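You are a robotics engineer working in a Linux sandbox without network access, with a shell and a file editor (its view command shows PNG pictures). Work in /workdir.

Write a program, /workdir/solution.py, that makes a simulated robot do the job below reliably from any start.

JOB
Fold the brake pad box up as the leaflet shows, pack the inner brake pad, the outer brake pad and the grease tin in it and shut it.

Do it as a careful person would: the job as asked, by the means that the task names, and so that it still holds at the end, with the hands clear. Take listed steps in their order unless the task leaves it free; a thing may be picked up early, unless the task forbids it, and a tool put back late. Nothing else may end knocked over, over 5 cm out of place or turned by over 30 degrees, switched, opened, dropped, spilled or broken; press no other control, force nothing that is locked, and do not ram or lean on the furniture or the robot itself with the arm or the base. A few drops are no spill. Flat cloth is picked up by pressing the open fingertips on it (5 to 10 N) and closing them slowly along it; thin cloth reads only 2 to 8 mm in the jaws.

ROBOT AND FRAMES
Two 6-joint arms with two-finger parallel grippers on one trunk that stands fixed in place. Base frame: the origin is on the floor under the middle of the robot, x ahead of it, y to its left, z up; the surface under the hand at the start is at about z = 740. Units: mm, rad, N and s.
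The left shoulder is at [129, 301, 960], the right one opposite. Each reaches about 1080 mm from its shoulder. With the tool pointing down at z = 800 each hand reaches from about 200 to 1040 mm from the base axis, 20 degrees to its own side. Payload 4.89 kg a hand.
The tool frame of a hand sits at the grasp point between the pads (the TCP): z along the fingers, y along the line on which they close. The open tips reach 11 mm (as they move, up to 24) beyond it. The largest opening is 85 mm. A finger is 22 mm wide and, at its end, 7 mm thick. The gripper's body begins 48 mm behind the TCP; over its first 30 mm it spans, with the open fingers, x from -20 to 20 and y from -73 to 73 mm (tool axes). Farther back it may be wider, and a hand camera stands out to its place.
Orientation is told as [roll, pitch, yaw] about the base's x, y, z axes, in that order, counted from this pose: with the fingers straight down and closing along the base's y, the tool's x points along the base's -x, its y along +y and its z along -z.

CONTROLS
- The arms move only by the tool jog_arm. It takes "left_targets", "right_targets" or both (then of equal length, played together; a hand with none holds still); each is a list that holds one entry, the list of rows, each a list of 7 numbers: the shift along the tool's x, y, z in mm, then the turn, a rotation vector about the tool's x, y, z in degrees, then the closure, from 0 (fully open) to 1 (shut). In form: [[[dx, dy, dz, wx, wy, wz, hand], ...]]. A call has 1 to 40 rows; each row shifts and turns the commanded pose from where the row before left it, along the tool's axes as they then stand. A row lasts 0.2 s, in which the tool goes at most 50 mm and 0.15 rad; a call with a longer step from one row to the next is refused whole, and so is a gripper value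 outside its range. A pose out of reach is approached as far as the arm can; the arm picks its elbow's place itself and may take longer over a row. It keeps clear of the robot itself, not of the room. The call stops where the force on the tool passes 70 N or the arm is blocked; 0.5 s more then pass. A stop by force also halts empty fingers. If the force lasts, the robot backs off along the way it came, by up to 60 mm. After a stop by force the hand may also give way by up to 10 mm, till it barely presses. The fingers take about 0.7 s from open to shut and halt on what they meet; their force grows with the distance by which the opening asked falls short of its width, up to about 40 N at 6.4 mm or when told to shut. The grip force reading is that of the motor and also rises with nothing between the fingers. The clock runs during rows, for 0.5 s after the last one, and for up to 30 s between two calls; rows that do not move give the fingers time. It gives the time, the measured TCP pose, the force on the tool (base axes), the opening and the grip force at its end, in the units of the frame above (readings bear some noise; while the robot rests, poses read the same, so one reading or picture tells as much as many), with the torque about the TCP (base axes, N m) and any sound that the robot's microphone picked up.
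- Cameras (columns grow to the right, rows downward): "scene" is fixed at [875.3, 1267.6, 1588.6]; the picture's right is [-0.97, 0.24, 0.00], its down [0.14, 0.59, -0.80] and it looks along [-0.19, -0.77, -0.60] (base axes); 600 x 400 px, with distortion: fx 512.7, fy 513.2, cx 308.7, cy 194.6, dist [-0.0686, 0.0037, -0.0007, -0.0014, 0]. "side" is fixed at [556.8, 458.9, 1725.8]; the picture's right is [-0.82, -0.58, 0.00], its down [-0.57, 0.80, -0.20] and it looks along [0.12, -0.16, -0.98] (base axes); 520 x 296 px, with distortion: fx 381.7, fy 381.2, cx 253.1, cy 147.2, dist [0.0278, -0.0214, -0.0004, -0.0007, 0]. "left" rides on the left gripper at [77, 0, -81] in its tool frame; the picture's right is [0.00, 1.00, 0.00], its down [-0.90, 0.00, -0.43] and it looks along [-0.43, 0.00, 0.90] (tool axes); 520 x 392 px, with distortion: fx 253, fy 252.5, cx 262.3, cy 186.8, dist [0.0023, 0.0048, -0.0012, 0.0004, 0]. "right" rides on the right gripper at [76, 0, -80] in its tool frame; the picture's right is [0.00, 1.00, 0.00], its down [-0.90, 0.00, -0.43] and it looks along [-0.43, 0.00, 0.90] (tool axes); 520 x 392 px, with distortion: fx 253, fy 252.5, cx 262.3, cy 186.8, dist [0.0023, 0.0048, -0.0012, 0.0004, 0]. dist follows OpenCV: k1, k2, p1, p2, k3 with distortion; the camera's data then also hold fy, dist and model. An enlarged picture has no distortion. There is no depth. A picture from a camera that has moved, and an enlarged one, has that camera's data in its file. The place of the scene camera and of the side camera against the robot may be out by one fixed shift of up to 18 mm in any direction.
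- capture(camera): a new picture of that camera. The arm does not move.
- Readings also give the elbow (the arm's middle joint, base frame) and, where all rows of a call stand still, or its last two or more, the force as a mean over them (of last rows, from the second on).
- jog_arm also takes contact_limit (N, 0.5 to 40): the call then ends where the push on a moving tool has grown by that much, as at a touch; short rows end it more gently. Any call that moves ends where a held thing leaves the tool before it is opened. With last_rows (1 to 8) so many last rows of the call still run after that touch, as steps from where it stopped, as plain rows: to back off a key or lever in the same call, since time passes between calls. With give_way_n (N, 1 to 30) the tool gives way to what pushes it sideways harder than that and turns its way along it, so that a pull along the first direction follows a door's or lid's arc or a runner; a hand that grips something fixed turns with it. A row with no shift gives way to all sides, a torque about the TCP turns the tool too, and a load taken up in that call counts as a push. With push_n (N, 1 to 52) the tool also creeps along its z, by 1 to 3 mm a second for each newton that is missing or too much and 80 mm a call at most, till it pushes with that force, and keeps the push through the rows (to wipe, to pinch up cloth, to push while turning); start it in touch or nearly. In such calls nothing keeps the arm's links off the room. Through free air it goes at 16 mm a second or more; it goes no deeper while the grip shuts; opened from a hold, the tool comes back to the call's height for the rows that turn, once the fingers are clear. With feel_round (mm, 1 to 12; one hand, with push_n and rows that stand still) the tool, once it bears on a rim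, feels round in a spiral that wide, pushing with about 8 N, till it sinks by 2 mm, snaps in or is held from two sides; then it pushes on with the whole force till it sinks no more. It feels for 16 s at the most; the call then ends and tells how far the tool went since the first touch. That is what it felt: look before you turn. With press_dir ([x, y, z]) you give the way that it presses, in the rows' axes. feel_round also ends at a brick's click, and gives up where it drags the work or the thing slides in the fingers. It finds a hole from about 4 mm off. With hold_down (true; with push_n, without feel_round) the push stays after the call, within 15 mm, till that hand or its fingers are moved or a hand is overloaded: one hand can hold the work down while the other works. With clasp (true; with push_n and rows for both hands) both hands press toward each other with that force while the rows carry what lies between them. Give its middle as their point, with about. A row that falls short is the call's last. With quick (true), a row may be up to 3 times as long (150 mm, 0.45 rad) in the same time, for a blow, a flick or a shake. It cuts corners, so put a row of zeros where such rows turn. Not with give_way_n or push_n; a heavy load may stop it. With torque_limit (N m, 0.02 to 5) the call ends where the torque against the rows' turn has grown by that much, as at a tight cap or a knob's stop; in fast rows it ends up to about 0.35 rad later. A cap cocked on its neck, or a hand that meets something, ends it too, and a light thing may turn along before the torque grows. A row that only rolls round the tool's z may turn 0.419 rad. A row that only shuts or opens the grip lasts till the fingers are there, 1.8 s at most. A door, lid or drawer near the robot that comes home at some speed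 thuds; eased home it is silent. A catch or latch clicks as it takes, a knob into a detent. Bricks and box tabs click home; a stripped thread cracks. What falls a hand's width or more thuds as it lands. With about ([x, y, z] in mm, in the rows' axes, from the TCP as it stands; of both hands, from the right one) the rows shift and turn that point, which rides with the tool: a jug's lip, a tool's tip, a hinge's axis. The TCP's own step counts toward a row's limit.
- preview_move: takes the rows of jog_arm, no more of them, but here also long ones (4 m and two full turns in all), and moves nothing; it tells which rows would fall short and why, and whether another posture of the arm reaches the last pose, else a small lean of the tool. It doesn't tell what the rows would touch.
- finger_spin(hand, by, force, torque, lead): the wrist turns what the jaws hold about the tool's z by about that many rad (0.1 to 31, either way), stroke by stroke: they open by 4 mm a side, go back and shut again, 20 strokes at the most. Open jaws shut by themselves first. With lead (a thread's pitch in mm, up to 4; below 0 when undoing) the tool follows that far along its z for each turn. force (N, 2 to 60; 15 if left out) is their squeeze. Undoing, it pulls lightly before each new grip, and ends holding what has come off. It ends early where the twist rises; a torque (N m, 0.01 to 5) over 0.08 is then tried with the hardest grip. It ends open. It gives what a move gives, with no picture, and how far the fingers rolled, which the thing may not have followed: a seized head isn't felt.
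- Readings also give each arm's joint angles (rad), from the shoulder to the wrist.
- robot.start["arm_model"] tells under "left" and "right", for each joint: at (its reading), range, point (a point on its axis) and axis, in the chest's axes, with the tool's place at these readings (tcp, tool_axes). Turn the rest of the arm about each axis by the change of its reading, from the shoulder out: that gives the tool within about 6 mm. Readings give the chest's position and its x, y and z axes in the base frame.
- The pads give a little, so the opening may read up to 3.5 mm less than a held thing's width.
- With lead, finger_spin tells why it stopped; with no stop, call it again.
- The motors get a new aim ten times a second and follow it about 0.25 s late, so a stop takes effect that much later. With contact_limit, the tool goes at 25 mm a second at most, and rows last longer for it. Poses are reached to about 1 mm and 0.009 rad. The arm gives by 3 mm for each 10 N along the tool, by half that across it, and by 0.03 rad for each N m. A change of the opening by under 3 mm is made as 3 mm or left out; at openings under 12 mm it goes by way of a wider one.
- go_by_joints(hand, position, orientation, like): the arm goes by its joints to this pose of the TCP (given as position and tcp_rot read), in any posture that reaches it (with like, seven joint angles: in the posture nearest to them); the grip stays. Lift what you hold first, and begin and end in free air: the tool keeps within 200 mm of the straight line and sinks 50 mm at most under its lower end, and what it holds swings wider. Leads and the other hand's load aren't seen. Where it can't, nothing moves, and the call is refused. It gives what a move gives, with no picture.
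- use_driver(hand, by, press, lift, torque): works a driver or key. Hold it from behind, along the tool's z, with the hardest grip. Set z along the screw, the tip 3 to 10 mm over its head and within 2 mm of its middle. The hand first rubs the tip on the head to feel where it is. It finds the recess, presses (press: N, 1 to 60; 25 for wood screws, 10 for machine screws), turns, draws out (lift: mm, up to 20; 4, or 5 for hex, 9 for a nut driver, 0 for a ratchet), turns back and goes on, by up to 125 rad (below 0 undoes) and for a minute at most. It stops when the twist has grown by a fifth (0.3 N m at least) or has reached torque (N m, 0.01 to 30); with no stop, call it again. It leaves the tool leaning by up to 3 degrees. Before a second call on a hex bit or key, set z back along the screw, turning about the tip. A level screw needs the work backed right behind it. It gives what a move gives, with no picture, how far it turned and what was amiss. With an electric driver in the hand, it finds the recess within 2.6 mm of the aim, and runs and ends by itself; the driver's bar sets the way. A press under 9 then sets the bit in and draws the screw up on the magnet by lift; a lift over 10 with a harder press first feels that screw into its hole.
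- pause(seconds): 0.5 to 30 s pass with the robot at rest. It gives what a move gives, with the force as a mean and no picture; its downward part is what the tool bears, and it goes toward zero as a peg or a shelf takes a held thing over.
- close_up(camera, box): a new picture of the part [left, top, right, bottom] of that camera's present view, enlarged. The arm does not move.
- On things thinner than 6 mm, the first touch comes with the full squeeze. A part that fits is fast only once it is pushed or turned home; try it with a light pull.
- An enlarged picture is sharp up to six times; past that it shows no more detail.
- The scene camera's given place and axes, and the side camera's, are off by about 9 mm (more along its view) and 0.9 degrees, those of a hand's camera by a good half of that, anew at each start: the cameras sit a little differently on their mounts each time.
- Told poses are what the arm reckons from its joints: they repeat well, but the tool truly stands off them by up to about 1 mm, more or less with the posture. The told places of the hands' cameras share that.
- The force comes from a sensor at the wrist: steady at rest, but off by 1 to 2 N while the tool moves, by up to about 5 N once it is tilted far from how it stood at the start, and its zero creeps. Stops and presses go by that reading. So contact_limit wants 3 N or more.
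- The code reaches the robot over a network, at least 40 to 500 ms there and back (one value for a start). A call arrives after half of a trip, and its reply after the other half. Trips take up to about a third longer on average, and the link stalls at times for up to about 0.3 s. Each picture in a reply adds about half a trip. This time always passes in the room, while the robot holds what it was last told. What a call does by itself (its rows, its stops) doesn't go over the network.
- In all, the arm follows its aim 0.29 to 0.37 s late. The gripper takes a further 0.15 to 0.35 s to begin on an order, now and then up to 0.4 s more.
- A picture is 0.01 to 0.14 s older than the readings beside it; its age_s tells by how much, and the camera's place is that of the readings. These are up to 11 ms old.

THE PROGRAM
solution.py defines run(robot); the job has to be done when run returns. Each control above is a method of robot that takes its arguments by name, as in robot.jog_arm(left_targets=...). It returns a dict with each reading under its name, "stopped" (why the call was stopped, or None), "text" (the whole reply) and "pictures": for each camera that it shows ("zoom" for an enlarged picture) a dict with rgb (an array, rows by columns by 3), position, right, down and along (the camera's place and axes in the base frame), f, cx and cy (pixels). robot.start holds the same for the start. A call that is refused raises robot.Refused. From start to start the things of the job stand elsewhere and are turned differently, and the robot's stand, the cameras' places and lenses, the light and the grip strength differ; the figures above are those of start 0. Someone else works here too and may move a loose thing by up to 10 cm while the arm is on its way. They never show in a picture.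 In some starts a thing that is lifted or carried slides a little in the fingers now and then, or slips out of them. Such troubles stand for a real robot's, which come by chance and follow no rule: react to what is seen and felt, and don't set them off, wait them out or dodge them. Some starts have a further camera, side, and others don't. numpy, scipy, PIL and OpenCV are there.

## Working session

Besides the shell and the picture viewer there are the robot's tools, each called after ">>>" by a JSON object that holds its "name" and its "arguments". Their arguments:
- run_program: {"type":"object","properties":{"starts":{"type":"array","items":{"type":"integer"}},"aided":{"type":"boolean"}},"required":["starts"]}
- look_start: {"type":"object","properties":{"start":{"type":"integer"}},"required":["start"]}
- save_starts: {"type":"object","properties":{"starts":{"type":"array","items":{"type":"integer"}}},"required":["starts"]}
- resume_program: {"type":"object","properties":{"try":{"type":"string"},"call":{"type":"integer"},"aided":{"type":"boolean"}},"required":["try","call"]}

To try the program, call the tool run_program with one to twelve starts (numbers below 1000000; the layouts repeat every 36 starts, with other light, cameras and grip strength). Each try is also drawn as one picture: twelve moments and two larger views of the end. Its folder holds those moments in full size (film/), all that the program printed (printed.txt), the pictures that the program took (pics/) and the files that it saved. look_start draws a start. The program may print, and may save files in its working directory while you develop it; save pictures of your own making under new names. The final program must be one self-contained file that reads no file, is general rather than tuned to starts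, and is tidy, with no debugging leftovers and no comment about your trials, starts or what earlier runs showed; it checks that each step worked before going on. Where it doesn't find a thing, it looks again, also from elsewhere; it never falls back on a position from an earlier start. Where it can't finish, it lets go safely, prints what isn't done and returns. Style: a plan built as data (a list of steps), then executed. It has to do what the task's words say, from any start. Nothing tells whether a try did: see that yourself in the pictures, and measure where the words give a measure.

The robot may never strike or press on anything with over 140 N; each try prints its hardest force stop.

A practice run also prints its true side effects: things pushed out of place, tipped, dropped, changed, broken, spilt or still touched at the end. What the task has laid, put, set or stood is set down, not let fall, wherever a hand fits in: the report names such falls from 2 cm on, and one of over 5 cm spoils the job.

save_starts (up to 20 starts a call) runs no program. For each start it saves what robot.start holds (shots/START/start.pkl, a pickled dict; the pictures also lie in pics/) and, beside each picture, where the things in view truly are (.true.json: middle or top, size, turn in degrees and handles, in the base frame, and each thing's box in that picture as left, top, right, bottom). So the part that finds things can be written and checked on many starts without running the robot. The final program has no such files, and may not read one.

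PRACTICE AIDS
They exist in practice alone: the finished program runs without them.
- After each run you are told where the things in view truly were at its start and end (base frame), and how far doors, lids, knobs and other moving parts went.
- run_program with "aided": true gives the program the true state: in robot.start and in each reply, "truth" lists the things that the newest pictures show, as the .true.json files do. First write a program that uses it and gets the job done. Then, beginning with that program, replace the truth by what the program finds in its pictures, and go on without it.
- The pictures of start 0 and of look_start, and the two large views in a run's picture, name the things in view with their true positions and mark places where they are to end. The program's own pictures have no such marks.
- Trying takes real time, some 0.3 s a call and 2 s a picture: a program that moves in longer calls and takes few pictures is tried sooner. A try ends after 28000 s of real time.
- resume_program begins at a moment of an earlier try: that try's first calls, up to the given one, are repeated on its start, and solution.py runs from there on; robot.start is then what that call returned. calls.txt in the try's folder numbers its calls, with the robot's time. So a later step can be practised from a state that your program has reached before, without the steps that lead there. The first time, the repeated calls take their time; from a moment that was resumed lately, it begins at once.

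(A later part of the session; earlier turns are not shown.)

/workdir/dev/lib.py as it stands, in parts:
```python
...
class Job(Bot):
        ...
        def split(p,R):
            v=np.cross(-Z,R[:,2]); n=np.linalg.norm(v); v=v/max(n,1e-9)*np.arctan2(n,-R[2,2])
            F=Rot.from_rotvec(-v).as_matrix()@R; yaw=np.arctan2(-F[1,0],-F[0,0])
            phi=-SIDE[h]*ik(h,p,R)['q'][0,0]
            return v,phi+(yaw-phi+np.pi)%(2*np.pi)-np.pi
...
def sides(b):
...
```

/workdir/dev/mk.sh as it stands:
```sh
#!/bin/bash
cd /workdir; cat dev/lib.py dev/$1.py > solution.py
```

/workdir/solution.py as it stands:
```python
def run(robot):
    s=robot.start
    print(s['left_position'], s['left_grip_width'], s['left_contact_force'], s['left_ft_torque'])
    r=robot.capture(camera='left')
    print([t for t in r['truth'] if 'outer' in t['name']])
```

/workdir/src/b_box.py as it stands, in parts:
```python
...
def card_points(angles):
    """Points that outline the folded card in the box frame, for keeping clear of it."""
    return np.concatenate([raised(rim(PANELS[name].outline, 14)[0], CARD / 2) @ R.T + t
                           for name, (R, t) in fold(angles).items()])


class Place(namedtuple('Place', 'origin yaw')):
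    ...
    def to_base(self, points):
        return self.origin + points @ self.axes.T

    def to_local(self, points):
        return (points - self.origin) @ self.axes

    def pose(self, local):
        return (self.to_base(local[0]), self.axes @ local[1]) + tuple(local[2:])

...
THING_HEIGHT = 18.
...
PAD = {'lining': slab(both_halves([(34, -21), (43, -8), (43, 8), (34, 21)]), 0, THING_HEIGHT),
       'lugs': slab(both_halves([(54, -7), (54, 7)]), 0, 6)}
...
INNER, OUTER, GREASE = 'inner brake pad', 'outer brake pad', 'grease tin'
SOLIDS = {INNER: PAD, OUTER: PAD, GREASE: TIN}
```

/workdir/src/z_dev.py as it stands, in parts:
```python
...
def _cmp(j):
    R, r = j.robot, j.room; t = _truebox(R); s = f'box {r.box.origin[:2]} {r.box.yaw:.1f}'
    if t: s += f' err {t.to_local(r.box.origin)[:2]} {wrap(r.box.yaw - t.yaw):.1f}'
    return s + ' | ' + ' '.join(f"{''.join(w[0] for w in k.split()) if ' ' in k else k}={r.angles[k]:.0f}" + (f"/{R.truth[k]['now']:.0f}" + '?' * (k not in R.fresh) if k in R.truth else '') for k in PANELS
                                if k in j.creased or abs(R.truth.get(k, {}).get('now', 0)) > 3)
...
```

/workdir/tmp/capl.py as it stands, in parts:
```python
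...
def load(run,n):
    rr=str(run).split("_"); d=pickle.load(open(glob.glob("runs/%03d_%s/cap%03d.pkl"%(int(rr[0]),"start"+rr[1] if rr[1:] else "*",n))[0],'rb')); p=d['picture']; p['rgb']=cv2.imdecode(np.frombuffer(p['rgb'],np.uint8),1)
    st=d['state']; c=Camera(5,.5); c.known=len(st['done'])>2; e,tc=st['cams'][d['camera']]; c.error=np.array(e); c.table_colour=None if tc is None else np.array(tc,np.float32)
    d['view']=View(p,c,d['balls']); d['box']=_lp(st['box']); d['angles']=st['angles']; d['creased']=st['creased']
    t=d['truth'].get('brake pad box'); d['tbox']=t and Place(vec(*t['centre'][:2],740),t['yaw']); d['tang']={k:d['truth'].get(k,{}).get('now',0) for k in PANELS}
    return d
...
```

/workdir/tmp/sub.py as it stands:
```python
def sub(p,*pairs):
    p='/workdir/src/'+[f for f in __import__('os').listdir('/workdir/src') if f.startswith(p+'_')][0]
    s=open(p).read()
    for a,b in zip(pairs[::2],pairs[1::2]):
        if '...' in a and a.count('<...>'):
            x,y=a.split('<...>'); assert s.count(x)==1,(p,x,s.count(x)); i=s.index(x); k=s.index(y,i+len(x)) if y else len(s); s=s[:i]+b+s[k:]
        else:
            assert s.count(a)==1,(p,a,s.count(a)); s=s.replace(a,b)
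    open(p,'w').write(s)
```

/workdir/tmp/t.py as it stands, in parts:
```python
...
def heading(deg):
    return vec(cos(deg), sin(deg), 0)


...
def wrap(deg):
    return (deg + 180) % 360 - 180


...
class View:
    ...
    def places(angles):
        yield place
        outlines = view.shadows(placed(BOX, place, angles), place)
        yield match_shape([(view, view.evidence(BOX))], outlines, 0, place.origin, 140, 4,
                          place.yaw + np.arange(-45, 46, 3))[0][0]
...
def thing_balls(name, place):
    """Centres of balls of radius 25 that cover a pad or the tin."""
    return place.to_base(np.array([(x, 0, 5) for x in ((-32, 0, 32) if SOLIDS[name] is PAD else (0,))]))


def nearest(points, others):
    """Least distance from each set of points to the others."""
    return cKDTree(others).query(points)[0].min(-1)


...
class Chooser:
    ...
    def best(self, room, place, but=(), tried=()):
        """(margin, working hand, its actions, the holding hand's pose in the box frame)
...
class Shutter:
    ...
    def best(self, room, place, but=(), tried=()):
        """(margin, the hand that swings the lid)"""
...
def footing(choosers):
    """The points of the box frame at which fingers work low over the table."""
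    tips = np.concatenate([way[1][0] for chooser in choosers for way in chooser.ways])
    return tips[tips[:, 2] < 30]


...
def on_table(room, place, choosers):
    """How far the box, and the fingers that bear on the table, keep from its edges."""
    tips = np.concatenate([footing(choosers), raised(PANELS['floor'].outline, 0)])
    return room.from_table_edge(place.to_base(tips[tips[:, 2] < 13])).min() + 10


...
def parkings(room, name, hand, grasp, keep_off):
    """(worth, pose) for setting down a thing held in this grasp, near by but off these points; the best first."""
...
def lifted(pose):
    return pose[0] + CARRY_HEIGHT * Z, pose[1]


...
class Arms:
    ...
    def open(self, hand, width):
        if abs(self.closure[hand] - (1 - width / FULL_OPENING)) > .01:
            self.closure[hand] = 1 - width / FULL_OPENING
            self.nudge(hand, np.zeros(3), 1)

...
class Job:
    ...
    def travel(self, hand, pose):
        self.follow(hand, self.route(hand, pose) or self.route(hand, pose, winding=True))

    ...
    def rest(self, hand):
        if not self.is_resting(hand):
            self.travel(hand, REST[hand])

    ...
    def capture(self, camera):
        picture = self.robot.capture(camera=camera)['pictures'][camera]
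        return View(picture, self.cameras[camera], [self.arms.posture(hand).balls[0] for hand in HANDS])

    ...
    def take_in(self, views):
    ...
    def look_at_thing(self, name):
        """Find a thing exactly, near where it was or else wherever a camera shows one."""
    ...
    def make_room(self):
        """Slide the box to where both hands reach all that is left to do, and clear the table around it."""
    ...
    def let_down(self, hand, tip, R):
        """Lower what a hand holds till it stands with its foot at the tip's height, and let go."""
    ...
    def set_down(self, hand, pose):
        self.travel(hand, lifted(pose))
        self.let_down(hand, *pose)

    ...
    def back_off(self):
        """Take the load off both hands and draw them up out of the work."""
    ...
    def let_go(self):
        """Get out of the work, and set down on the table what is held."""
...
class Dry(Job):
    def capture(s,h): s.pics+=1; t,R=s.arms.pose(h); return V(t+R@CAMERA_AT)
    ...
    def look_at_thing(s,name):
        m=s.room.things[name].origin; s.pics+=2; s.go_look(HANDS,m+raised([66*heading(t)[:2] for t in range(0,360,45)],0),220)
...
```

```bash
cd /workdir; python - <<'E'
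import pickle,glob,numpy as np
out=[]
for d in sorted(glob.glob('runs/*_start*')):
    n=int(d[5:8])
    if n<74: continue
    try: s=pickle.load(open(d+'/state01.pkl','rb')); c=pickle.load(open(d+'/cap001.pkl','rb'))
    except Exception: continue
    if len(glob.glob(d+'/state00.pkl'))==0: continue
    T=c['truth']
    if 'grease tin' not in T or 'brake pad box' not in T: continue
    eb=np.array(s['box'][0][:2])-T['brake pad box']['centre'][:2]
    et=np.array(s['things']['grease tin'][0][:2])-T['grease tin']['centre'][:2]
    ep=max(min(np.linalg.norm(np.array(s['things'][a][0][:2])-T[b]['centre'][:2]) for a in ('inner brake pad','outer brake pad')) for b in ('inner brake pad','outer brake pad') if b in T)
    out.append((round(np.linalg.norm(et),1),round(ep,1),d[5:],eb.round().tolist(),et.round().tolist()))
for o in sorted(out)[::-1][:14]: print(o)
print(len(out),np.percentile([o[0] for o in out],[50,75,90]))
E
sed -n 1,400p src/c_see.py
```

```text
(np.float64(27.3), np.float64(21.5), '103_start69', [-12.0, -9.0], [-14.0, -23.0])
(np.float64(24.9), np.float64(18.7), '091_start52', [-8.0, -7.0], [-12.0, -22.0])
(np.float64(20.1), np.float64(16.1), '074_start13', [-5.0, -10.0], [-17.0, -11.0])
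(np.float64(19.6), np.float64(8.9), '102_start63', [-0.0, -4.0], [-17.0, -9.0])
(np.float64(17.9), np.float64(20.1), '082_start0', [5.0, -1.0], [9.0, 15.0])
(np.float64(16.2), np.float64(17.9), '085_start41', [3.0, -0.0], [11.0, 12.0])
(np.float64(13.9), np.float64(7.0), '102_start55', [-1.0, -0.0], [-4.0, -13.0])
(np.float64(13.7), np.float64(14.6), '091_start45', [-8.0, 5.0], [-11.0, 8.0])
(np.float64(13.3), np.float64(8.4), '075_start24', [-2.0, -5.0], [-10.0, -9.0])
(np.float64(12.5), np.float64(8.7), '103_start65', [4.0, -6.0], [7.0, -10.0])
(np.float64(11.8), np.float64(12.4), '074_start19', [1.0, -2.0], [-6.0, -10.0])
(np.float64(11.3), np.float64(9.3), '082_start8', [-11.0, 5.0], [-11.0, -1.0])
(np.float64(10.6), np.float64(9.6), '075_start30', [2.0, 1.0], [3.0, 10.0])
(np.float64(10.5), np.float64(13.1), '082_start35', [-7.0, -11.0], [-3.0, -10.0])
80 [ 6.5   8.9  13.34]


# ---------------------------------------------------------------- pictures

def sample(image, uv):
    """Image values at pixel places of any shape; 0 off the picture."""
    flat = uv.reshape(-1, 2).astype(np.float32)
    rows = np.resize(flat, (len(flat) // 1024 + 1, 1024, 2))
    values = cv2.remap(image.astype(np.float32, copy=False), rows, None, cv2.INTER_LINEAR)
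    return values.ravel()[:len(flat)].reshape(uv.shape[:-1])


class Camera:
    """What is learnt about one camera: how it sits on its mount (shift, turn), and its table colour."""

    def __init__(self, shift, turn):
        self.error, self.spread = np.zeros(6), np.repeat([shift, turn], 3)
        self.table_colour, self.known = None, False


class View:
    """A picture with its camera. warmth is 0 on the table, about 0.4 on greys and 0.75 on card."""

    def __init__(self, picture, camera, arms):
        self.picture, self.camera = picture, camera
        self.told_axes = np.column_stack([picture['right'], picture['down'], picture['along']])
        self.seen = np.ones(picture['rgb'].shape[:2], np.float32)
        for balls in arms:
            self.hide(balls)
        log = np.log(cv2.GaussianBlur(picture['rgb'].astype(np.float32) + 4, (0, 0), .7))
        cool = cv2.blur(log[..., 0] - log[..., 2], (5, 5))
        shown = (self.seen > 0) & (log[..., 1] > np.percentile(log[..., 1], 75) - 1)
        colour = np.median(log[shown & (cool < np.percentile(cool[shown], 4) + .17)], 0)
        if camera.table_colour is None or colour[0] - colour[2] < camera.table_colour[0] - camera.table_colour[2] + .12:
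            camera.table_colour = colour
        log -= camera.table_colour
        self.warmth = log[..., 0] - log[..., 2]
        self.green = log[..., 1] - (log[..., 0] + log[..., 2]) / 2
        self.light = log.mean(2)
        self.table = (self.warmth < .22) & (self.light > -1.3)

    @property
    def position(self):
        return self.picture['position'] + self.told_axes @ self.camera.error[:3]

    def local(self, points):
        return (points - self.position) @ (self.told_axes @ spin(self.camera.error[3:]))

    def hide(self, balls):
        for ball, local, radius in zip(balls, self.local(balls), RADII):
            if local[2] > max(60, radius + 20) and np.hypot(*local[:2]) < 1.5 * local[2]:
                size = self.picture['f'] * (radius + 4) * np.linalg.norm(local) / local[2] ** 2
                cv2.circle(self.seen, tuple(int(u) for u in self.project(ball)), int(size), 0, -1)

    def project(self, points):
        """Pixel places of points; those behind or far beside the camera land off the picture."""
        p, local = self.picture, self.local(points)
        depth = np.maximum(local[..., 2], 1e-3)
        x, y = np.clip(local[..., 0] / depth, -4, 4), np.clip(local[..., 1] / depth, -4, 4)
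        k1, k2, p1, p2, k3 = p['dist'] if p.get('dist') is not None else np.zeros(5)
        r2 = np.minimum(x * x + y * y, 2)
        gain = 1 + r2 * (k1 + r2 * (k2 + r2 * k3))
        x, y = x * gain + 2 * p1 * x * y + p2 * (r2 + 2 * x * x), y * gain + p1 * (r2 + 2 * y * y) + 2 * p2 * x * y
        return np.stack([p['f'] * x + p['cx'], p.get('fy', p['f']) * y + p['cy']], -1)

    def mask(self, slabs, grow=0):
        """The pixels that convex slabs cover, each given by its corners."""
        mask = np.zeros(self.seen.shape, np.uint8)
        for corners in slabs:
            cv2.fillConvexPoly(mask, cv2.convexHull(np.round(self.project(corners) * 8).astype(np.int32)), 1, shift=3)
        return cv2.dilate(mask, np.ones((2 * grow + 1,) * 2, np.uint8)) if grow else mask

    def evidence(self, solid):
        """+1 where the picture has the solid's colour, -1 on what it may lie on, else 0."""
        card = (self.warmth > .57) & (self.warmth < .95) & (self.light > -1.4)
        if solid is BOX:
            return (card * 1. - self.table) * self.seen
        if solid is PAD:
            like = (self.warmth > .2) & (self.warmth < .57) & (self.light < -.15)
        else:
            like = (self.warmth > .9) | (self.warmth > .4) & (self.light > .25) & (self.green < .035)
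        return np.where(like, 1., -1. * (card | self.table)) * self.seen

    def shadows(self, slabs, place):
        """The outlines that slabs cover on the level of a place, in its frame."""
        rays = [corners - self.position for corners in slabs]
        feet = [self.position + ray * (place.origin[2] - self.position[2]) / ray[:, 2:].clip(None, -1) for ray in rays]
        return [cv2.convexHull(place.to_local(points)[:, :2].clip(-500, 500).astype(np.float32))[:, 0] for points in feet]


def match_shape(layers, outlines, height, middle, half, cell, yaws, count=1, ring=30):
    """The places near middle where flat outlines best cover evidence, as (place, score up to 1).

    layers are pairs of a view and an image that is +1 on the thing and -1 around it.
    """
    n = round((max(np.linalg.norm(outline, axis=1).max() for outline in outlines) + ring) / cell) + 1
    steps = cell * np.arange(-(half // cell) - n, half // cell + n + 1)
    grid = middle + raised(np.stack(np.meshgrid(steps, steps), -1), 0)
    found = np.clip(sum(sample(image, view.project(grid + height * Z)) for view, image in layers), -1, 1)
    brush = cv2.getStructuringElement(cv2.MORPH_ELLIPSE, (2 * round(ring / cell) + 1,) * 2)
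    scores = []
    for yaw in yaws:
        shape = np.zeros((2 * n + 1,) * 2, np.uint8)
        for outline in outlines:
            corners = Place(np.zeros(3), yaw).to_base(raised(outline, 0))[:, :2] / cell + n
            cv2.fillPoly(shape, [np.round(corners * 16).astype(np.int32)], 1, shift=4)
        around = cv2.dilate(shape, brush) - shape
        template = (shape / shape.sum() - around / around.sum()).astype(np.float32) / 2
        scores.append(cv2.matchTemplate(found, template, cv2.TM_CCORR))
    which, best, matches = np.argmax(scores, 0), np.max(scores, 0), []
    for _ in range(count):
        _, score, _, (col, row) = cv2.minMaxLoc(best)
        matches.append((Place(grid[row + n, col + n], float(yaws[which[row, col]])), score))
        cv2.circle(best, (col, row), round(42 / cell), -1, -1)
    return matches


def outline_edges(view, place, angles, reach):
    """Where the box's outline against the table lies in the view, up to reach pixels off.

    Gives which rim points were found, on which face, with their normals and pixel places,
    and how many should have been found.
    """
    uv = view.project(np.concatenate(placed(RIMS, place, angles)))
    along = uv[:, 2] - uv[:, 0]
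    normal = along[:, ::-1] * (1, -1) / (np.linalg.norm(along, axis=1, keepdims=True) + 1e-9)
    index, normal = np.tile(np.arange(len(uv)), 2), np.concatenate([normal, -normal])
    face = np.argmax((uv[index, :2] * normal[:, None]).sum(-1), 1)
    steps = np.arange(-reach - 3, reach + 3.1, .5)
    lines = uv[index, face][:, None] + steps[:, None] * normal[:, None]
    covered = sample(view.mask(placed(BOX, place, angles)), lines)
    keep = (covered[:, (steps >= 2) & (steps <= 4)].max(1) < .5) & (sample(view.seen, lines[:, abs(steps) <= 3]).min(1) > .99)
    keep &= np.tile(np.linalg.norm(along, axis=1) > .3 * np.median(np.linalg.norm(along, axis=1)), 2)
    index, face, normal, lines = index[keep], face[keep], normal[keep], lines[keep]
    warmth, rows = sample(view.warmth, lines), np.arange(len(lines))
    table = sample(view.table * view.seen, lines) > .5
    due = table[:, 2 * reach + 12] | (sample(view.evidence(BOX), lines[:, 2 * reach + 12]) > .5)
    due &= covered[keep, 2 * reach - 4] > .5
    drop = (warmth[:, 4:-8] - warmth[:, 8:-4]) * (warmth[:, :-12] > .55) * table[:, 12:]
    at = np.argmax(drop, 1)
    window = warmth[rows[:, None], at[:, None] + np.arange(13)]
    share = (window - window[:, -1:]) / np.maximum(window[:, :1] - window[:, -1:], .1)
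    pixels = lines[rows, at] + normal * (np.clip(share, 0, 1).sum(1, keepdims=True) - .5) / 2
    found = drop[rows, at] > .14
    return index[found], face[found], normal[found], pixels[found], (due | found).sum()


Sighting = namedtuple('Sighting', 'place angles share')


def fit_outline(views, place, angles, loose=(), cameras=(), reaches=(12, 5, 3)):
    """Fit the place, the loose creases and the cameras' errors to the outline in the views."""
    sure = cameras or views[0].camera.known
    spread = np.concatenate([[60, 60, 30, .05 if sure else 4], np.full(len(loose), 4.)]
                            + [camera.spread / 2 for camera in cameras])
    x = np.concatenate([np.zeros(4 + len(loose))] + [camera.error for camera in cameras])

    def state(x):
        for i, camera in enumerate(cameras):
            camera.error = x[4 + len(loose) + 6 * i:][:6]
        return (Place(place.origin + x[[0, 1, 3]], place.yaw + x[2]),
                {**angles, **{name: angles[name] + d for name, d in zip(loose, x[4:])}})

    def misfit(x):
        points = np.concatenate(placed(RIMS, *state(x)))
        return np.concatenate([((view.project(points[index, face]) - pixels) * normal).sum(1)
                               for view, (index, face, normal, pixels, _) in zip(views, edges)] + [x / spread])

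    for reach in reaches:
        edges = [outline_edges(view, *state(x), reach) for view in views]
        x = least_squares(misfit, x, loss='soft_l1', f_scale=reach / 8, x_scale=spread, ftol=1e-4, max_nfev=15).x
    close = abs(misfit(x)[:-len(x)]) < 1.5
    return Sighting(place.moved(*x[:3]), state(x)[1], close.sum() / max(sum(edge[-1] for edge in edges), 60))


def guess_angles(view, place, expected, names):
    """Angles of these creases at which the box best covers what looks like card; unseen ones stay as expected."""
    evidence, angles, brush = view.evidence(BOX), dict(expected), np.ones((5, 5), np.uint8)
    table = cv2.erode((evidence < 0).astype(np.uint8), brush)
    doubt = (view.picture['f'] / np.linalg.norm(view.position - place.origin)) ** 2

    def score(name, angle):
        covered = view.mask(placed(BOX, place, {**angles, name: angle}))
        return (np.sum((evidence > 0) & (cv2.dilate(covered, brush) > 0)) - np.sum((table & covered) > 0)
                - doubt * (abs(angle - expected[name]) + 60 * (angle != expected[name])))
    for name in names:
        tried = range(-60 if 'ear' in name else 0, 121, 10)
        angles[name] = max([expected[name], *tried], key=lambda angle: score(name, angle))
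    return angles


def sight_box(view, place, guesses, loose=(), unsure=()):
    """The box near this place, starting from each guess of its crease angles.

    The loose creases may be a few degrees off these, the unsure ones anywhere.
    """
    def places(angles):
        yield place
        outlines = view.shadows(placed(BOX, place, angles), place)
        yield match_shape([(view, view.evidence(BOX))], outlines, 0, place.origin, 140, 4,
                          place.yaw + np.arange(-45, 46, 3))[0][0]
    best = Sighting(place, guesses[0], 0)
    for angles in guesses:
        for start in places(angles):
            rough = fit_outline([view], start, guess_angles(view, start, angles, unsure), reaches=(12, 5)).place
            found = fit_outline([view], rough, guess_angles(view, rough, angles, unsure), loose, reaches=(7, 4, 3))
            best = max(best, found, key=lambda sighting: sighting.share)
            if best.share > .85:
                return best
    return best


def find_blank(views):
    return match_shape([(view, view.evidence(BOX) - .5 * view.seen * (view.warmth < .55)) for view in views],
                       [panel.outline for panel in PANELS.values()], CARD, vec(700, 100, TABLE_Z), 560, 8,
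                       range(0, 360, 4))[0]


TABLE_HALF = vec(465, 352)


def find_table(views, blank):
    layers = [(view, np.where(view.table & (view.light > -.7), 1., -.5) * view.seen
               * (1 - view.mask(placed(BOX, blank, FLAT), 2))) for view in views]
    outline = TABLE_HALF * np.array([(-1, -1), (1, -1), (1, 1), (-1, 1)])
    rough = match_shape(layers, [outline], 0, blank.origin, 400, 12, range(0, 180, 3), ring=48)[0][0]
    return match_shape(layers, [outline], 0, rough.origin, 40, 4, rough.yaw + np.arange(-3, 3.1, .5))[0]


LEAFLET_HALF, LEAFLET_HEIGHT, LEAFLET_RIDGE, LEAFLET_DEPTH = 210, 265, 134, 193
LEAFLET_CORNERS = np.array([(x, y, z) for x in (-LEAFLET_HALF, LEAFLET_HALF)
                            for y, z in ((0, 0), (LEAFLET_RIDGE, LEAFLET_HEIGHT), (LEAFLET_DEPTH, 0))], float)


def find_leaflet(view, table):
    """The standing leaflet, a bright grey-white sheet; its frame has y from its foot to the back."""
    white = np.where((view.warmth > .2) & (view.warmth < .6), np.clip(view.light, -.2, 1), -.2)
    slope, tall = unit(vec(0, LEAFLET_RIDGE, LEAFLET_HEIGHT)), np.hypot(LEAFLET_RIDGE, LEAFLET_HEIGHT)
    points, along = rim(both_halves([(LEAFLET_HALF, 0), (LEAFLET_HALF, tall)]), 45)
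    inward = along[:, ::-1] * (-1, 1)

    def scores(places, band, blur):
        image = cv2.GaussianBlur((white * view.seen).astype(np.float32), (0, 0), blur)
        weight = cv2.GaussianBlur(view.seen, (0, 0), blur)
        local = np.stack([(points + k * band * inward) @ np.array([X, slope]) for k in (1, -1)])
        uv = view.project(np.array([place.to_base(local) for place in places]))
        seen = sample(weight, uv)
        value = sample(image, uv) / np.maximum(seen, .3)
        return (np.clip(value[:, 0] - value[:, 1], -.3, .3) * (seen.min(1) > .3)).mean(1)

    places = [Place(table.to_base(vec(x, y, 0)), table.yaw + turn)
              for x, y in itertools.product(*[np.arange(-half, half, 25) for half in TABLE_HALF])
              for turn in (0, 90, 180, 270)]
    places = [place for place in places if place.to_local(view.position)[1] < 0]
    best = places[np.argmax(scores(places, 28, 4))]
    for step, band, blur in ((10, 16, 2.5), (4, 9, 1.2)):
        places = [best.moved(i * step, j * step, k * step / 4) for i, j, k in itertools.product(range(-3, 4), repeat=3)]
        found = scores(places, band, blur)
        best = places[np.argmax(found)]
    return best, found.max()


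def spot_things(view, solid, middle, half, ignored):
    """Rough places of pads or tins within half of middle; ignored are slabs that hold none."""
    evidence = view.evidence(solid) * (1 - view.mask(ignored, 2))
    outlines = [corners[:len(corners) // 2, :2] for corners in solid.values()]
    matches = match_shape([(view, evidence)], outlines, THING_HEIGHT * .6, middle, half, 3,
                          range(0, 180, 10) if solid is PAD else [0], count=4, ring=18)
    return [place for place, score in matches if score > .58]


def sight_thing(view, solid, place):
    """The exact place of a pad or tin that is within about 15 mm of this one, and its score."""
    layers = [(view, view.evidence(solid))]
    for half, turns in ((18, np.arange(-16, 17, 4)), (4, np.arange(-4, 4.1, 1))):
        outlines = view.shadows(placed(solid, place), place)
        place, score = match_shape(layers, outlines, 0, place.origin, half, 1,
                                   place.yaw + (turns if solid is PAD else np.zeros(1)), ring=7)[0]
    return place, score


def inked(image):
    """The lettering in an image, cropped to its extent and brought to one size and contrast."""
    word = cv2.morphologyEx((image > .45).astype(np.uint8), cv2.MORPH_CLOSE, np.ones((5, 15), np.uint8))
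    stats = cv2.connectedComponentsWithStats(word)[2][1:]
    if not len(stats):
        return np.zeros((16, 80))
    x, y, width, height, _ = stats[np.argmax(stats[:, 4])]
    ink = cv2.GaussianBlur(cv2.resize(image[y:y + height, x:x + width].astype(np.float32), (80, 16)), (0, 0), 1.2)
    return (ink - ink.mean()) / (ink.std() + 1e-6)


def read_label(view, place):
    """Which pad this is, by the word on its lining, and by how much that word fits better."""
    grid = raised(np.stack(np.meshgrid(np.arange(-38, 38, .25), np.arange(15, -15, -.25)), -1), THING_HEIGHT)
    face = sample(view.picture['rgb'].mean(2), view.project(place.to_base(grid)))
    ground = np.median(face)
    ink = inked((face - ground) / max(np.percentile(face, 99) - ground, 1))
    fits = {}
    for name in (INNER, OUTER):
        letters = [cv2.putText(np.zeros((70, 70), np.uint8), letter, (8, 58), cv2.FONT_HERSHEY_SIMPLEX, 2, 1, 9)
                   for letter in name[:5].upper()]
        word = inked(np.hstack([np.pad(letter[:, letter.any(0)], ((0, 0), (3, 3))) for letter in letters]))
        fits[name] = max((ink * word).mean(), (ink[::-1, ::-1] * word).mean())
    return max(fits, key=fits.get), abs(fits[INNER] - fits[OUTER])
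```

```bash
cd /workdir; python - <<'E'
import pickle,glob,numpy as np
out=[]
for d in sorted(glob.glob('runs/*_start*')):
    n=int(d[5:8])
    if n<74: continue
    try: s=pickle.load(open(d+'/state01.pkl','rb')); c=pickle.load(open(d+'/cap001.pkl','rb'))
    except Exception: continue
    if len(glob.glob(d+'/state00.pkl'))==0: continue
    T=c['truth']
    if 'box leaflet' not in T: continue
    o,y=s['leaflet']; y=np.radians(y); R=np.array([[np.cos(y),-np.sin(y)],[np.sin(y),np.cos(y)]])
    e=(np.array(T['box leaflet']['centre'][:2])-o[:2])@R
    out.append([*e,(np.degrees(y)-T['box leaflet']['yaw']+180)%360-180,int(d.split('start')[1])])
out=np.array(out); m=np.median(out,0); print(m); E=out[:,:3]-m[:3]
np.set_printoptions(suppress=True,precision=1)
i=np.argsort(-np.hypot(E[:,0],E[:,1]))[:10]; print(np.c_[E[i],out[i,3]])
E
cat tmp/fuzz72.out | grep -E 'FAIL|gap|\['; wc -l tmp/fuzz72.out; cat tmp/fuzz.py | head -120
```

```text
[-1.83897702 92.44194952 -0.5        47.        ]
[[-22.3 -17.9  -2.   52. ]
 [-18.8 -10.5   0.   69. ]
 [-14.3 -14.1  -0.5  13. ]
 [-18.5   6.6  -1.5  31. ]
 [-18.5   6.6  -1.5  31. ]
 [ 11.3  15.3   2.5  67. ]
 [ 15.    2.5   1.   49. ]
 [ 12.3   7.2   0.5   9. ]
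 [ 13.9   1.1  -0.5  48. ]
 [ -8.7 -10.9  -3.   28. ]]
0 tmp/fuzz72.out
import pickle,sys,time,traceback
sys.path.insert(0,'tmp'); from lay import L
np.set_printoptions(suppress=True,precision=0)
import os; BASE=int(os.environ.get('BASE',0))
S={**pickle.load(open('tmp/scene0.pkl','rb')),**pickle.load(open('tmp/scene1.pkl','rb'))}
class Fake:
    class Refused(Exception): pass
    def __init__(s,st):
        s.start=st; s.r=dict(st,stopped=None,text=''); s.t=0; s.calls=0
        s.p={h:(np.array(st[h+'_position']),Rotation.from_euler('xyz',st[h+'_tcp_rot']).as_matrix()@TOOL_DOWN) for h in HANDS}
    def jog_arm(s,contact_limit=None,**kw):
        s.calls+=1; s.t+=.8
        for k,rows in kw.items():
            h=k[:-8]; p,R=s.p[h]; assert len(rows[0])<=40
            for r in rows[0]:
                r=np.array(r); assert np.linalg.norm(r[:3])<=50 and np.linalg.norm(r[3:6])<8.59,r
                p,R=p+R@r[:3],R@spin(r[3:6]); s.t+=max(.2,np.linalg.norm(r[:3])/25*bool(contact_limit))/len(kw)
            s.p[h]=p,R; s.r[h+'_position']=list(p); s.r[h+'_tcp_rot']=Rotation.from_matrix(R@TOOL_DOWN).as_euler('xyz')
            s.r[h+'_grip_width']=max(45,85.2*(1-r[6]))
        return s.r
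    def pause(s,seconds): s.t+=seconds; return s.r
class V:
    def __init__(s,p): s.position=p

class Dry(Job):
    def capture(s,h): s.pics+=1; t,R=s.arms.pose(h); return V(t+R@CAMERA_AT)
    def see_box(s,v,g=(),u=(),l=0): return 0
    def lift_edge(s,h,l): s.perform(h,moves_of([l])); return 0
    def shove(s,h,e,sh): s.arms.clicks=2
    def seat(s,h,st,sh): s.perform(h,st,sh)
    def survey(s):
        b,tb,_,lf=S[s.n]; g=s.rng; s.room.box,s.room.table,s.room.leaflet=[Place(*p).moved(*g.normal(size=3)*k) for p,k in ((b,(2,2,.2)),(tb,(4,4,.3)),(lf,(4,4,.7)))]
        for n in SOLIDS: s.room.things[n]=Place(vec(*L[s.n][n]['centre'][:2],740),L[s.n][n]['yaw']).moved(*g.normal(size=3)*2)
    def look_at_thing(s,name):
        m=s.room.things[name].origin; s.pics+=2; s.go_look(HANDS,m+raised([66*heading(t)[:2] for t in range(0,360,45)],0),220)
    def press_on(s,hand,pose,force):
        s.approach(hand,(pose[0]+6*Z,pose[1]),above=50); s.pressing.add(hand); s.arms.nudge(hand,-6*Z,4)
    def pick_up(s,name,hand,grasp):
        r=s.room
        if s.moves and s.rng.random()<.35:
            for _ in range(30):
                p=r.things[name].moved(*(s.rng.uniform(40,100)*heading(s.rng.uniform(0,360)))[:2],s.rng.uniform(-30,30))
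                b=thing_balls(name,p)[None]
                if min(nearest(b,r.card())[0]-28,nearest(b,r.loose([name]))[0]-50,r.from_leaflet(b).min()-30,r.from_table_edge(b).min()-30)>0:
                    s.moves-=1; s.rest(OTHER[hand]); s.approach(hand,grasp,width=GRASP_OPENING); r.things[name]=p; s.log.append(f'MOVED:{name[0]}'); raise Trouble('moved')
        Job.pick_up(s,name,hand,grasp)
    def follow(s,hand,poses):
        if poses:
            P=Posture(hand,*stack(steps_to(s.arms.aim[hand],[(*p,12) for p in poses])));  g=from_card(P.balls,s.room.card(6))
            if g.min()<min(g[0],g[-1],18)-2: s.log.append(f'gap{g.min():.0f}@{len(s.done)}')
        if poses and hand in s.held:
            top=max(p[0][2] for p in poses)-740
            if top>35: s.log.append(f"^{top:.0f}/{len(poses)}")
            if s.slips and s.rng.random()<.3:
                s.slips-=1; k=s.rng.integers(len(poses)); Job.follow(s,hand,poses[:k+1]); name=s.held.pop(hand); t,R=poses[k]
                s.room.things[name]=Place(t*(1,1,0)+740*Z,bearing(R[:,0])).moved(*s.rng.normal(size=3)*(5,5,8)); s.log.append(f'SLIP:{name[0]}'); raise Trouble('slip')
        Job.follow(s,hand,poses)
    def slide(s,c,places,f):
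        s.log.append(f"{'box' if f>=15 else 'pad' if f==9 else 'tin'}{''.join(h[0] for h in c)}:{np.linalg.norm(places[-1].origin-places[0].origin):.0f}/{places[-1].yaw-places[0].yaw:.0f}"); Job.slide(s,c,places,f)
    def slide_box(s,places,turning):
        Job.slide_box(s,places,turning); s.room.box=s.room.box.moved(*s.rng.normal(size=3)*(4,4,2))
Arms.settle=lambda *a,**k: np.zeros(3)
Press=lambda *a: Dwell(a[3])
fit_outline=lambda views,place,angles,**k: Sighting(place,angles,1)
sight_thing=lambda v,s,p:(p,1)
ts=clearing
def clearing(room,name,keep_off):
    w=ts(room,name,keep_off); j.log.append(f'{name[0]}>{w[0][0]}{np.linalg.norm(w[1][0]-w[2][0]):.0f}'); return w
for n in ([int(a) for a in sys.argv[2:]] or range(int(sys.argv[1])+BASE,BASE+36,2)):
    r=Fake(pickle.load(open(f'shots/{n%36}/start.pkl','rb'))); j=Dry(r); j.n=n%36; j.log=[]; j.pics=0; t0=time.time(); j.rng=np.random.default_rng(n); j.moves=1; j.slips=1
    for step in PLAN:
        j.tried.clear(); bad=0; trouble=False
        if step.fold: j.room.box=j.room.box.moved(*j.rng.normal(size=3)*(2,2,.4))
        while bad<3:
            try:
                if trouble: j.recover(step)
                j.survey() if step is PLAN[0] else step.do(j); break
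            except Trouble as e:
                trouble=True
                if str(e) not in ('moved','slip'):
                    bad+=1; j.log.append(f'[{step.name}: {e}]' if bad<3 else f'FAIL @{[f.name for f in traceback.extract_tb(e.__traceback__)][1:]}')
                    if bad==1: pickle.dump((j.room.__dict__,j.done,j.packed,j.held,j.arms.aim),open(f'tmp/fz/{n}.pkl','wb'))
        if bad==3: break
        j.done.append(step.name)
        if step is PLAN[1]: j.log.append(f"m{min(c.best(j.room,j.room.box)[0] for c in j.choosers()):.0f}")
    print(n,*j.log,f'| {r.t:.0f}s cpu {time.time()-t0:.0f}',flush=True)
```

```bash
cd /workdir; cp -r src tmp/src_c14; cd tmp; python - <<'E'
from sub import sub
sub('g',
"""        room.box, room.table, room.leaflet = box.place, table, leaflet
        for solid, names in""","""        room.box, room.table, room.leaflet, things = box.place, table, leaflet, {}
        for solid, names in""",
"""            room.things.update(zip(names, places))
        return len(room.things) == len(SOLIDS)
""","""            things.update(zip(names, places))
        if len(things) < len(SOLIDS):
            return False
        room.things, self.named = things, False
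        return True
""",
"""        self.creased, self.named, self.packed, self.done, self.tried = [], set(), [], [], []
""","""        self.creased, self.packed, self.done, self.tried = [], [], [], []
        self.named = False      # whether it is known which pad is which
""",
"if solid is PAD and name not in self.named:","if solid is PAD and not self.named:",
"things[name], self.named = place, {INNER, OUTER}","things[name], self.named = place, True",
'''"""Learn how the hands' cameras sit, from views of the flat blank from several sides."""''',
'''"""Learn how the hands' cameras sit, from views of the flat blank from several sides; then survey anew."""''',
"""            camera.known = True
        room.box = found.place
""","""            camera.known = True
        self.rest(HANDS[-1])
        near = dict(zip(HANDS, views[::3]))
        self.take_in({name: near.get(name) or self.capture(name) for name in self.cameras})
        room.box = found.place
""",
"""            in_way = [name for name, thing in room.things.items()
                      if nearest(thing_balls(name, thing), fingers) < 43
                      or nearest(thing_balls(name, thing), swept) < (35 if shift or turn else 20)]
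""","""            in_way = room.things_near(fingers, 43) + room.things_near(swept, 35 if shift or turn else 20)
""",
"""        if min(chooser.best(room, room.box)[0], on_table(room, room.box, [chooser])) < wanted:
            self.make_room()
""","""        margin = min(chooser.best(room, room.box)[0], on_table(room, room.box, [chooser]))
        if margin < wanted or room.things_near(room.low_card([room.box]), 15):
            self.make_room()
""",
"""            card = card_points(room.angles)
            swept = np.concatenate([place.to_base(card[card[:, 2] < 25][::2]) for place in slid + turned])
            fingers = goal.to_base(footing(choosers))
""","""            swept, fingers = room.low_card(slid + turned), goal.to_base(footing(choosers))
""",
'''    def let_down(self, hand, tip, R):
        """Lower what a hand holds till it stands with its foot at the tip's height, and let go."""
''','''    def let_down(self, hand, tip, R, leeway=THING_HEIGHT - 2):
        """Lower what a hand holds till it stands, and let go; by the leeway it may have slid down in the jaws."""
''',
"if arms.pose(hand)[0][2] > tip[2] + 13:","if arms.pose(hand)[0][2] > tip[2] + leeway:",
"""    def set_down(self, hand, pose):
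        self.travel(hand, lifted(pose))
        self.let_down(hand, *pose)

""","",
"""            self.set_down(hand, pose)

    def draw_near""","""            self.travel(hand, lifted(pose))
            self.let_down(hand, *pose)

    def draw_near""",
'''        """Get out of the work, and set down on the table what is held."""
        self.back_off()
        for hand, name in list(self.held.items()):
            ways = parkings(self.room, name, hand, self.arms.pose(hand), self.room.card())
''','''        """Get out of the work, and set down on the table what is held, a little aside from where it is."""
        self.back_off()
        for hand, name in list(self.held.items()):
            grasp = self.arms.pose(hand)
            below = [grasp[0] * (1, 1, 0) + TABLE_Z * Z + 25 * heading(t) for t in range(0, 360, 45)]
            ways = parkings(self.room, name, hand, grasp, np.concatenate([self.room.card(), below]))
''',
"""            self.set_down(hand, pose)

    def recover""","""            self.travel(hand, lifted(pose))
            self.let_down(hand, *pose, np.inf)

    def recover""",
'''        """Get clear, and see how the box now lies and how far the step's creases have come."""
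        self.let_go()
        if self.room.table is not None:
''','''        """Get clear, and see how far the step's creases have come and where everything now lies."""
        self.let_go()
        if self.done:
''',
"""unsure, step.sight)

    def leave""","""unsure, step.sight)
        for name in self.room.things:
            with contextlib.suppress(Trouble):
                self.look_at_thing(name)

    def leave""",
"if other in things and not self.named and (np.linalg.norm(things[other].origin - place.origin)\n                                                   < np.linalg.norm(things[name].origin - place.origin)):",
"if not self.named and min(name, other, key=lambda pad: np.linalg.norm(things[pad].origin - place.origin)) == other:")
sub('e',
"""    def card(self, above=-1):""","""    def things_near(self, points, reach):
        return [name for name, thing in self.things.items() if nearest(thing_balls(name, thing), points) < reach]

    def low_card(self, places):
        \"\"\"Points of the card that lie low enough to meet a loose thing, with the box at each of these places.\"\"\"
        points = card_points(self.angles)
        return np.concatenate([place.to_base(points[points[:, 2] < 25][::2]) for place in places])

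    def card(self, above=-1):""")
sub('z',"named=list(j.named)","named=j.named","set(d['named'])","bool(d['named'])",
"if i == 2: R.log('cams', {h: job.cameras[h].error for h in HANDS}, _cmp(job))",
"""if i == 2: R.log('cams', {h: job.cameras[h].error for h in HANDS}, _cmp(job))
    if i in (0, 2) and job.room.things and 'box leaflet' in R.truth:
        r = job.room; R.log('survey errs: leaflet', r.leaflet.to_local(np.array(R.truth['box leaflet']['centre']))[:2] - (-1.8, 92.4), round(wrap(r.leaflet.yaw - R.truth['box leaflet']['yaw']), 1), 'table', r.table.origin[:2], round(r.table.yaw, 1), 'things',
                            [round(min(np.linalg.norm(p.origin[:2] - R.truth[k]['centre'][:2]) for m, p in r.things.items() if SOLIDS[m] is SOLIDS[k])) for k in SOLIDS if k in R.truth])""")
E
cd ..; grep -n "named" src/*.py; grep -n "^HANDS" src/*.py; grep -n "def card_points" -A14 src/b_box.py
```

```text
src/a_base.py:9:from collections import namedtuple
src/b_box.py:6:Panel = namedtuple('Panel', 'parent hinge out outline')
src/b_box.py:75:class Place(namedtuple('Place', 'origin yaw')):
src/c_see.py:148:Sighting = namedtuple('Sighting', 'place angles share')
src/d_folds.py:7:Move = namedtuple('Move', 'tip R step push', defaults=(8, NO_PUSH))   # push: force put on the card there
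src/d_folds.py:8:Feel = namedtuple('Feel', 'push along')     # settle on that force; the touch tells where the card is
src/d_folds.py:9:Press = namedtuple('Press', 'push low high seconds')    # settle on that force at a height within these
src/d_folds.py:10:Brace = namedtuple('Brace', 'push')         # the holding hand's force from here on
src/d_folds.py:11:Sweep = namedtuple('Sweep', 'moves limit')  # moves that give up if something jams
src/d_folds.py:12:Lift = namedtuple('Lift', 'moves stages rest out')      # grip an edge and rise, till it stays on the finger
src/d_folds.py:13:Shove = namedtuple('Shove', 'end')          # push the inner wall's foot forward till the tip is at this y
src/d_folds.py:14:Seat = namedtuple('Seat', 'moves')          # repeat till the tabs are heard to click home
src/d_folds.py:15:Dwell = namedtuple('Dwell', 'seconds')
src/d_folds.py:16:Fold = namedtuple('Fold', 'facings actions spots stages')
src/g_job.py:18:        self.named = False      # whether it is known which pad is which
src/g_job.py:208:        room.things, self.named = things, False
src/g_job.py:226:            if solid is PAD and not self.named:
src/g_job.py:258:        if not self.named and min(name, other, key=lambda pad: np.linalg.norm(things[pad].origin - place.origin)) == other:
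src/g_job.py:260:        things[name], self.named = place, True
src/g_job.py:587:Step = namedtuple('Step', 'name do wanted fold leaves sight', defaults=({}, None, {}, FROM_ABOVE))
src/z_dev.py:32:                cams={k: (c.error.tolist(), None if c.table_colour is None else c.table_colour.tolist()) for k, c in j.cameras.items()}, creased=list(j.creased), named=j.named, packed=list(j.packed), done=list(j.done),
src/z_dev.py:40:    j.creased, j.named, j.packed, j.done = d['creased'], bool(d['named']), d['packed'], d['done']
src/a_base.py:18:HANDS = ('left', 'right')
69:def card_points(angles):
70-    """Points that outline the folded card in the box frame, for keeping clear of it."""
71-    return np.concatenate([raised(rim(PANELS[name].outline, 14)[0], CARD / 2) @ R.T + t
72-                           for name, (R, t) in fold(angles).items()])
73-
74-
75-class Place(namedtuple('Place', 'origin yaw')):
76-    """A frame that stands upright on the table."""
77-
78-    @property
79-    def axes(self):
80-        c, s = cos(self.yaw), sin(self.yaw)
81-        return np.array([[c, -s, 0], [s, c, 0], [0, 0, 1]])
82-
83-    def to_base(self, points):
```

```bash
cd /workdir; sed -i 's/^    def capture(s,h): s.pics+=1; t,R=s.arms.pose(h); return V(t+R@CAMERA_AT)/    def take_in(s,v): return True\n    def capture(s,h):\n        if h not in HANDS: return None\n        s.pics+=1; t,R=s.arms.pose(h); return V(t+R@CAMERA_AT)/' tmp/fuzz.py; cd tmp; python - <<'E'
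from sub import sub
sub('g',"""        if not self.named and min(name, other, key=lambda pad: np.linalg.norm(things[pad].origin - place.origin)) == other:
""","""        if not self.named and other == min(INNER, OUTER, key=lambda pad: np.linalg.norm(things[pad].origin - place.origin)):
""")
E
cd ..; sed -n 248,262p src/g_job.py; cat mk.sh; awk 'length>125{print FILENAME": "FNR": "length}' src/[a-g]*.py
```

```text
    def name_pad(self, hand, view, place):
        """Read a pad's label in a close-up and note its place under that name."""
        uv = view.project(np.concatenate(placed(PAD, place)))
        box = np.clip([*(uv.min(0) - 6), *(uv.max(0) + 6)], 0, np.tile(view.seen.shape[::-1], 2))
        zoom = self.robot.close_up(camera=hand, box=[int(k) for k in box])['pictures']['zoom']
        name, lead = read_label(View(zoom, self.cameras[hand], []), place)
        things, other = self.room.things, OUTER if name == INNER else INNER
        if lead < .04 or name in self.packed:
            return None
        if not self.named and other == min(INNER, OUTER, key=lambda pad: np.linalg.norm(things[pad].origin - place.origin)):
            things[other] = things[name]
        things[name], self.named = place, True
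        return name

#!/bin/bash
# mk.sh final | mk.sh [stop_step] [run_dir step]
cd /workdir
if [ "$1" = final ]; then cat src/[a-g]_*.py > solution.py; exit; fi
python - "$@" <<'PY'
import sys,glob,pickle
s=''.join(open(f).read() for f in sorted(glob.glob('src/[a-g]_*.py')))+open('src/z_dev.py').read()
x=''
if len(sys.argv)>1 and sys.argv[1]!='-': x+=f'_STOP = {sys.argv[1]}\n'
if len(sys.argv)>3:
    rr=sys.argv[2].split("_"); d=glob.glob(f"runs/{int(rr[0]):03d}_"+("start"+rr[1] if rr[1:] else "*"))[0]; a=sys.argv[3]; st=pickle.load(open(f'{d}/cap{int(a[1:]):03d}.pkl','rb'))['state'] if a[0]=='c' else pickle.load(open(f'{d}/state{int(a):02d}.pkl','rb')); x+=f'_RESUME = {st!r}\n'; print(d,'call',st['n'])
open('solution.py','w').write(s.replace('#@@\n',x))
PY
python -c "import solution"
src/c_see.py: 132: 126
src/g_job.py: 605: 126
```

```bash
cd /workdir; ./mk.sh
```

```text
(no output)
```

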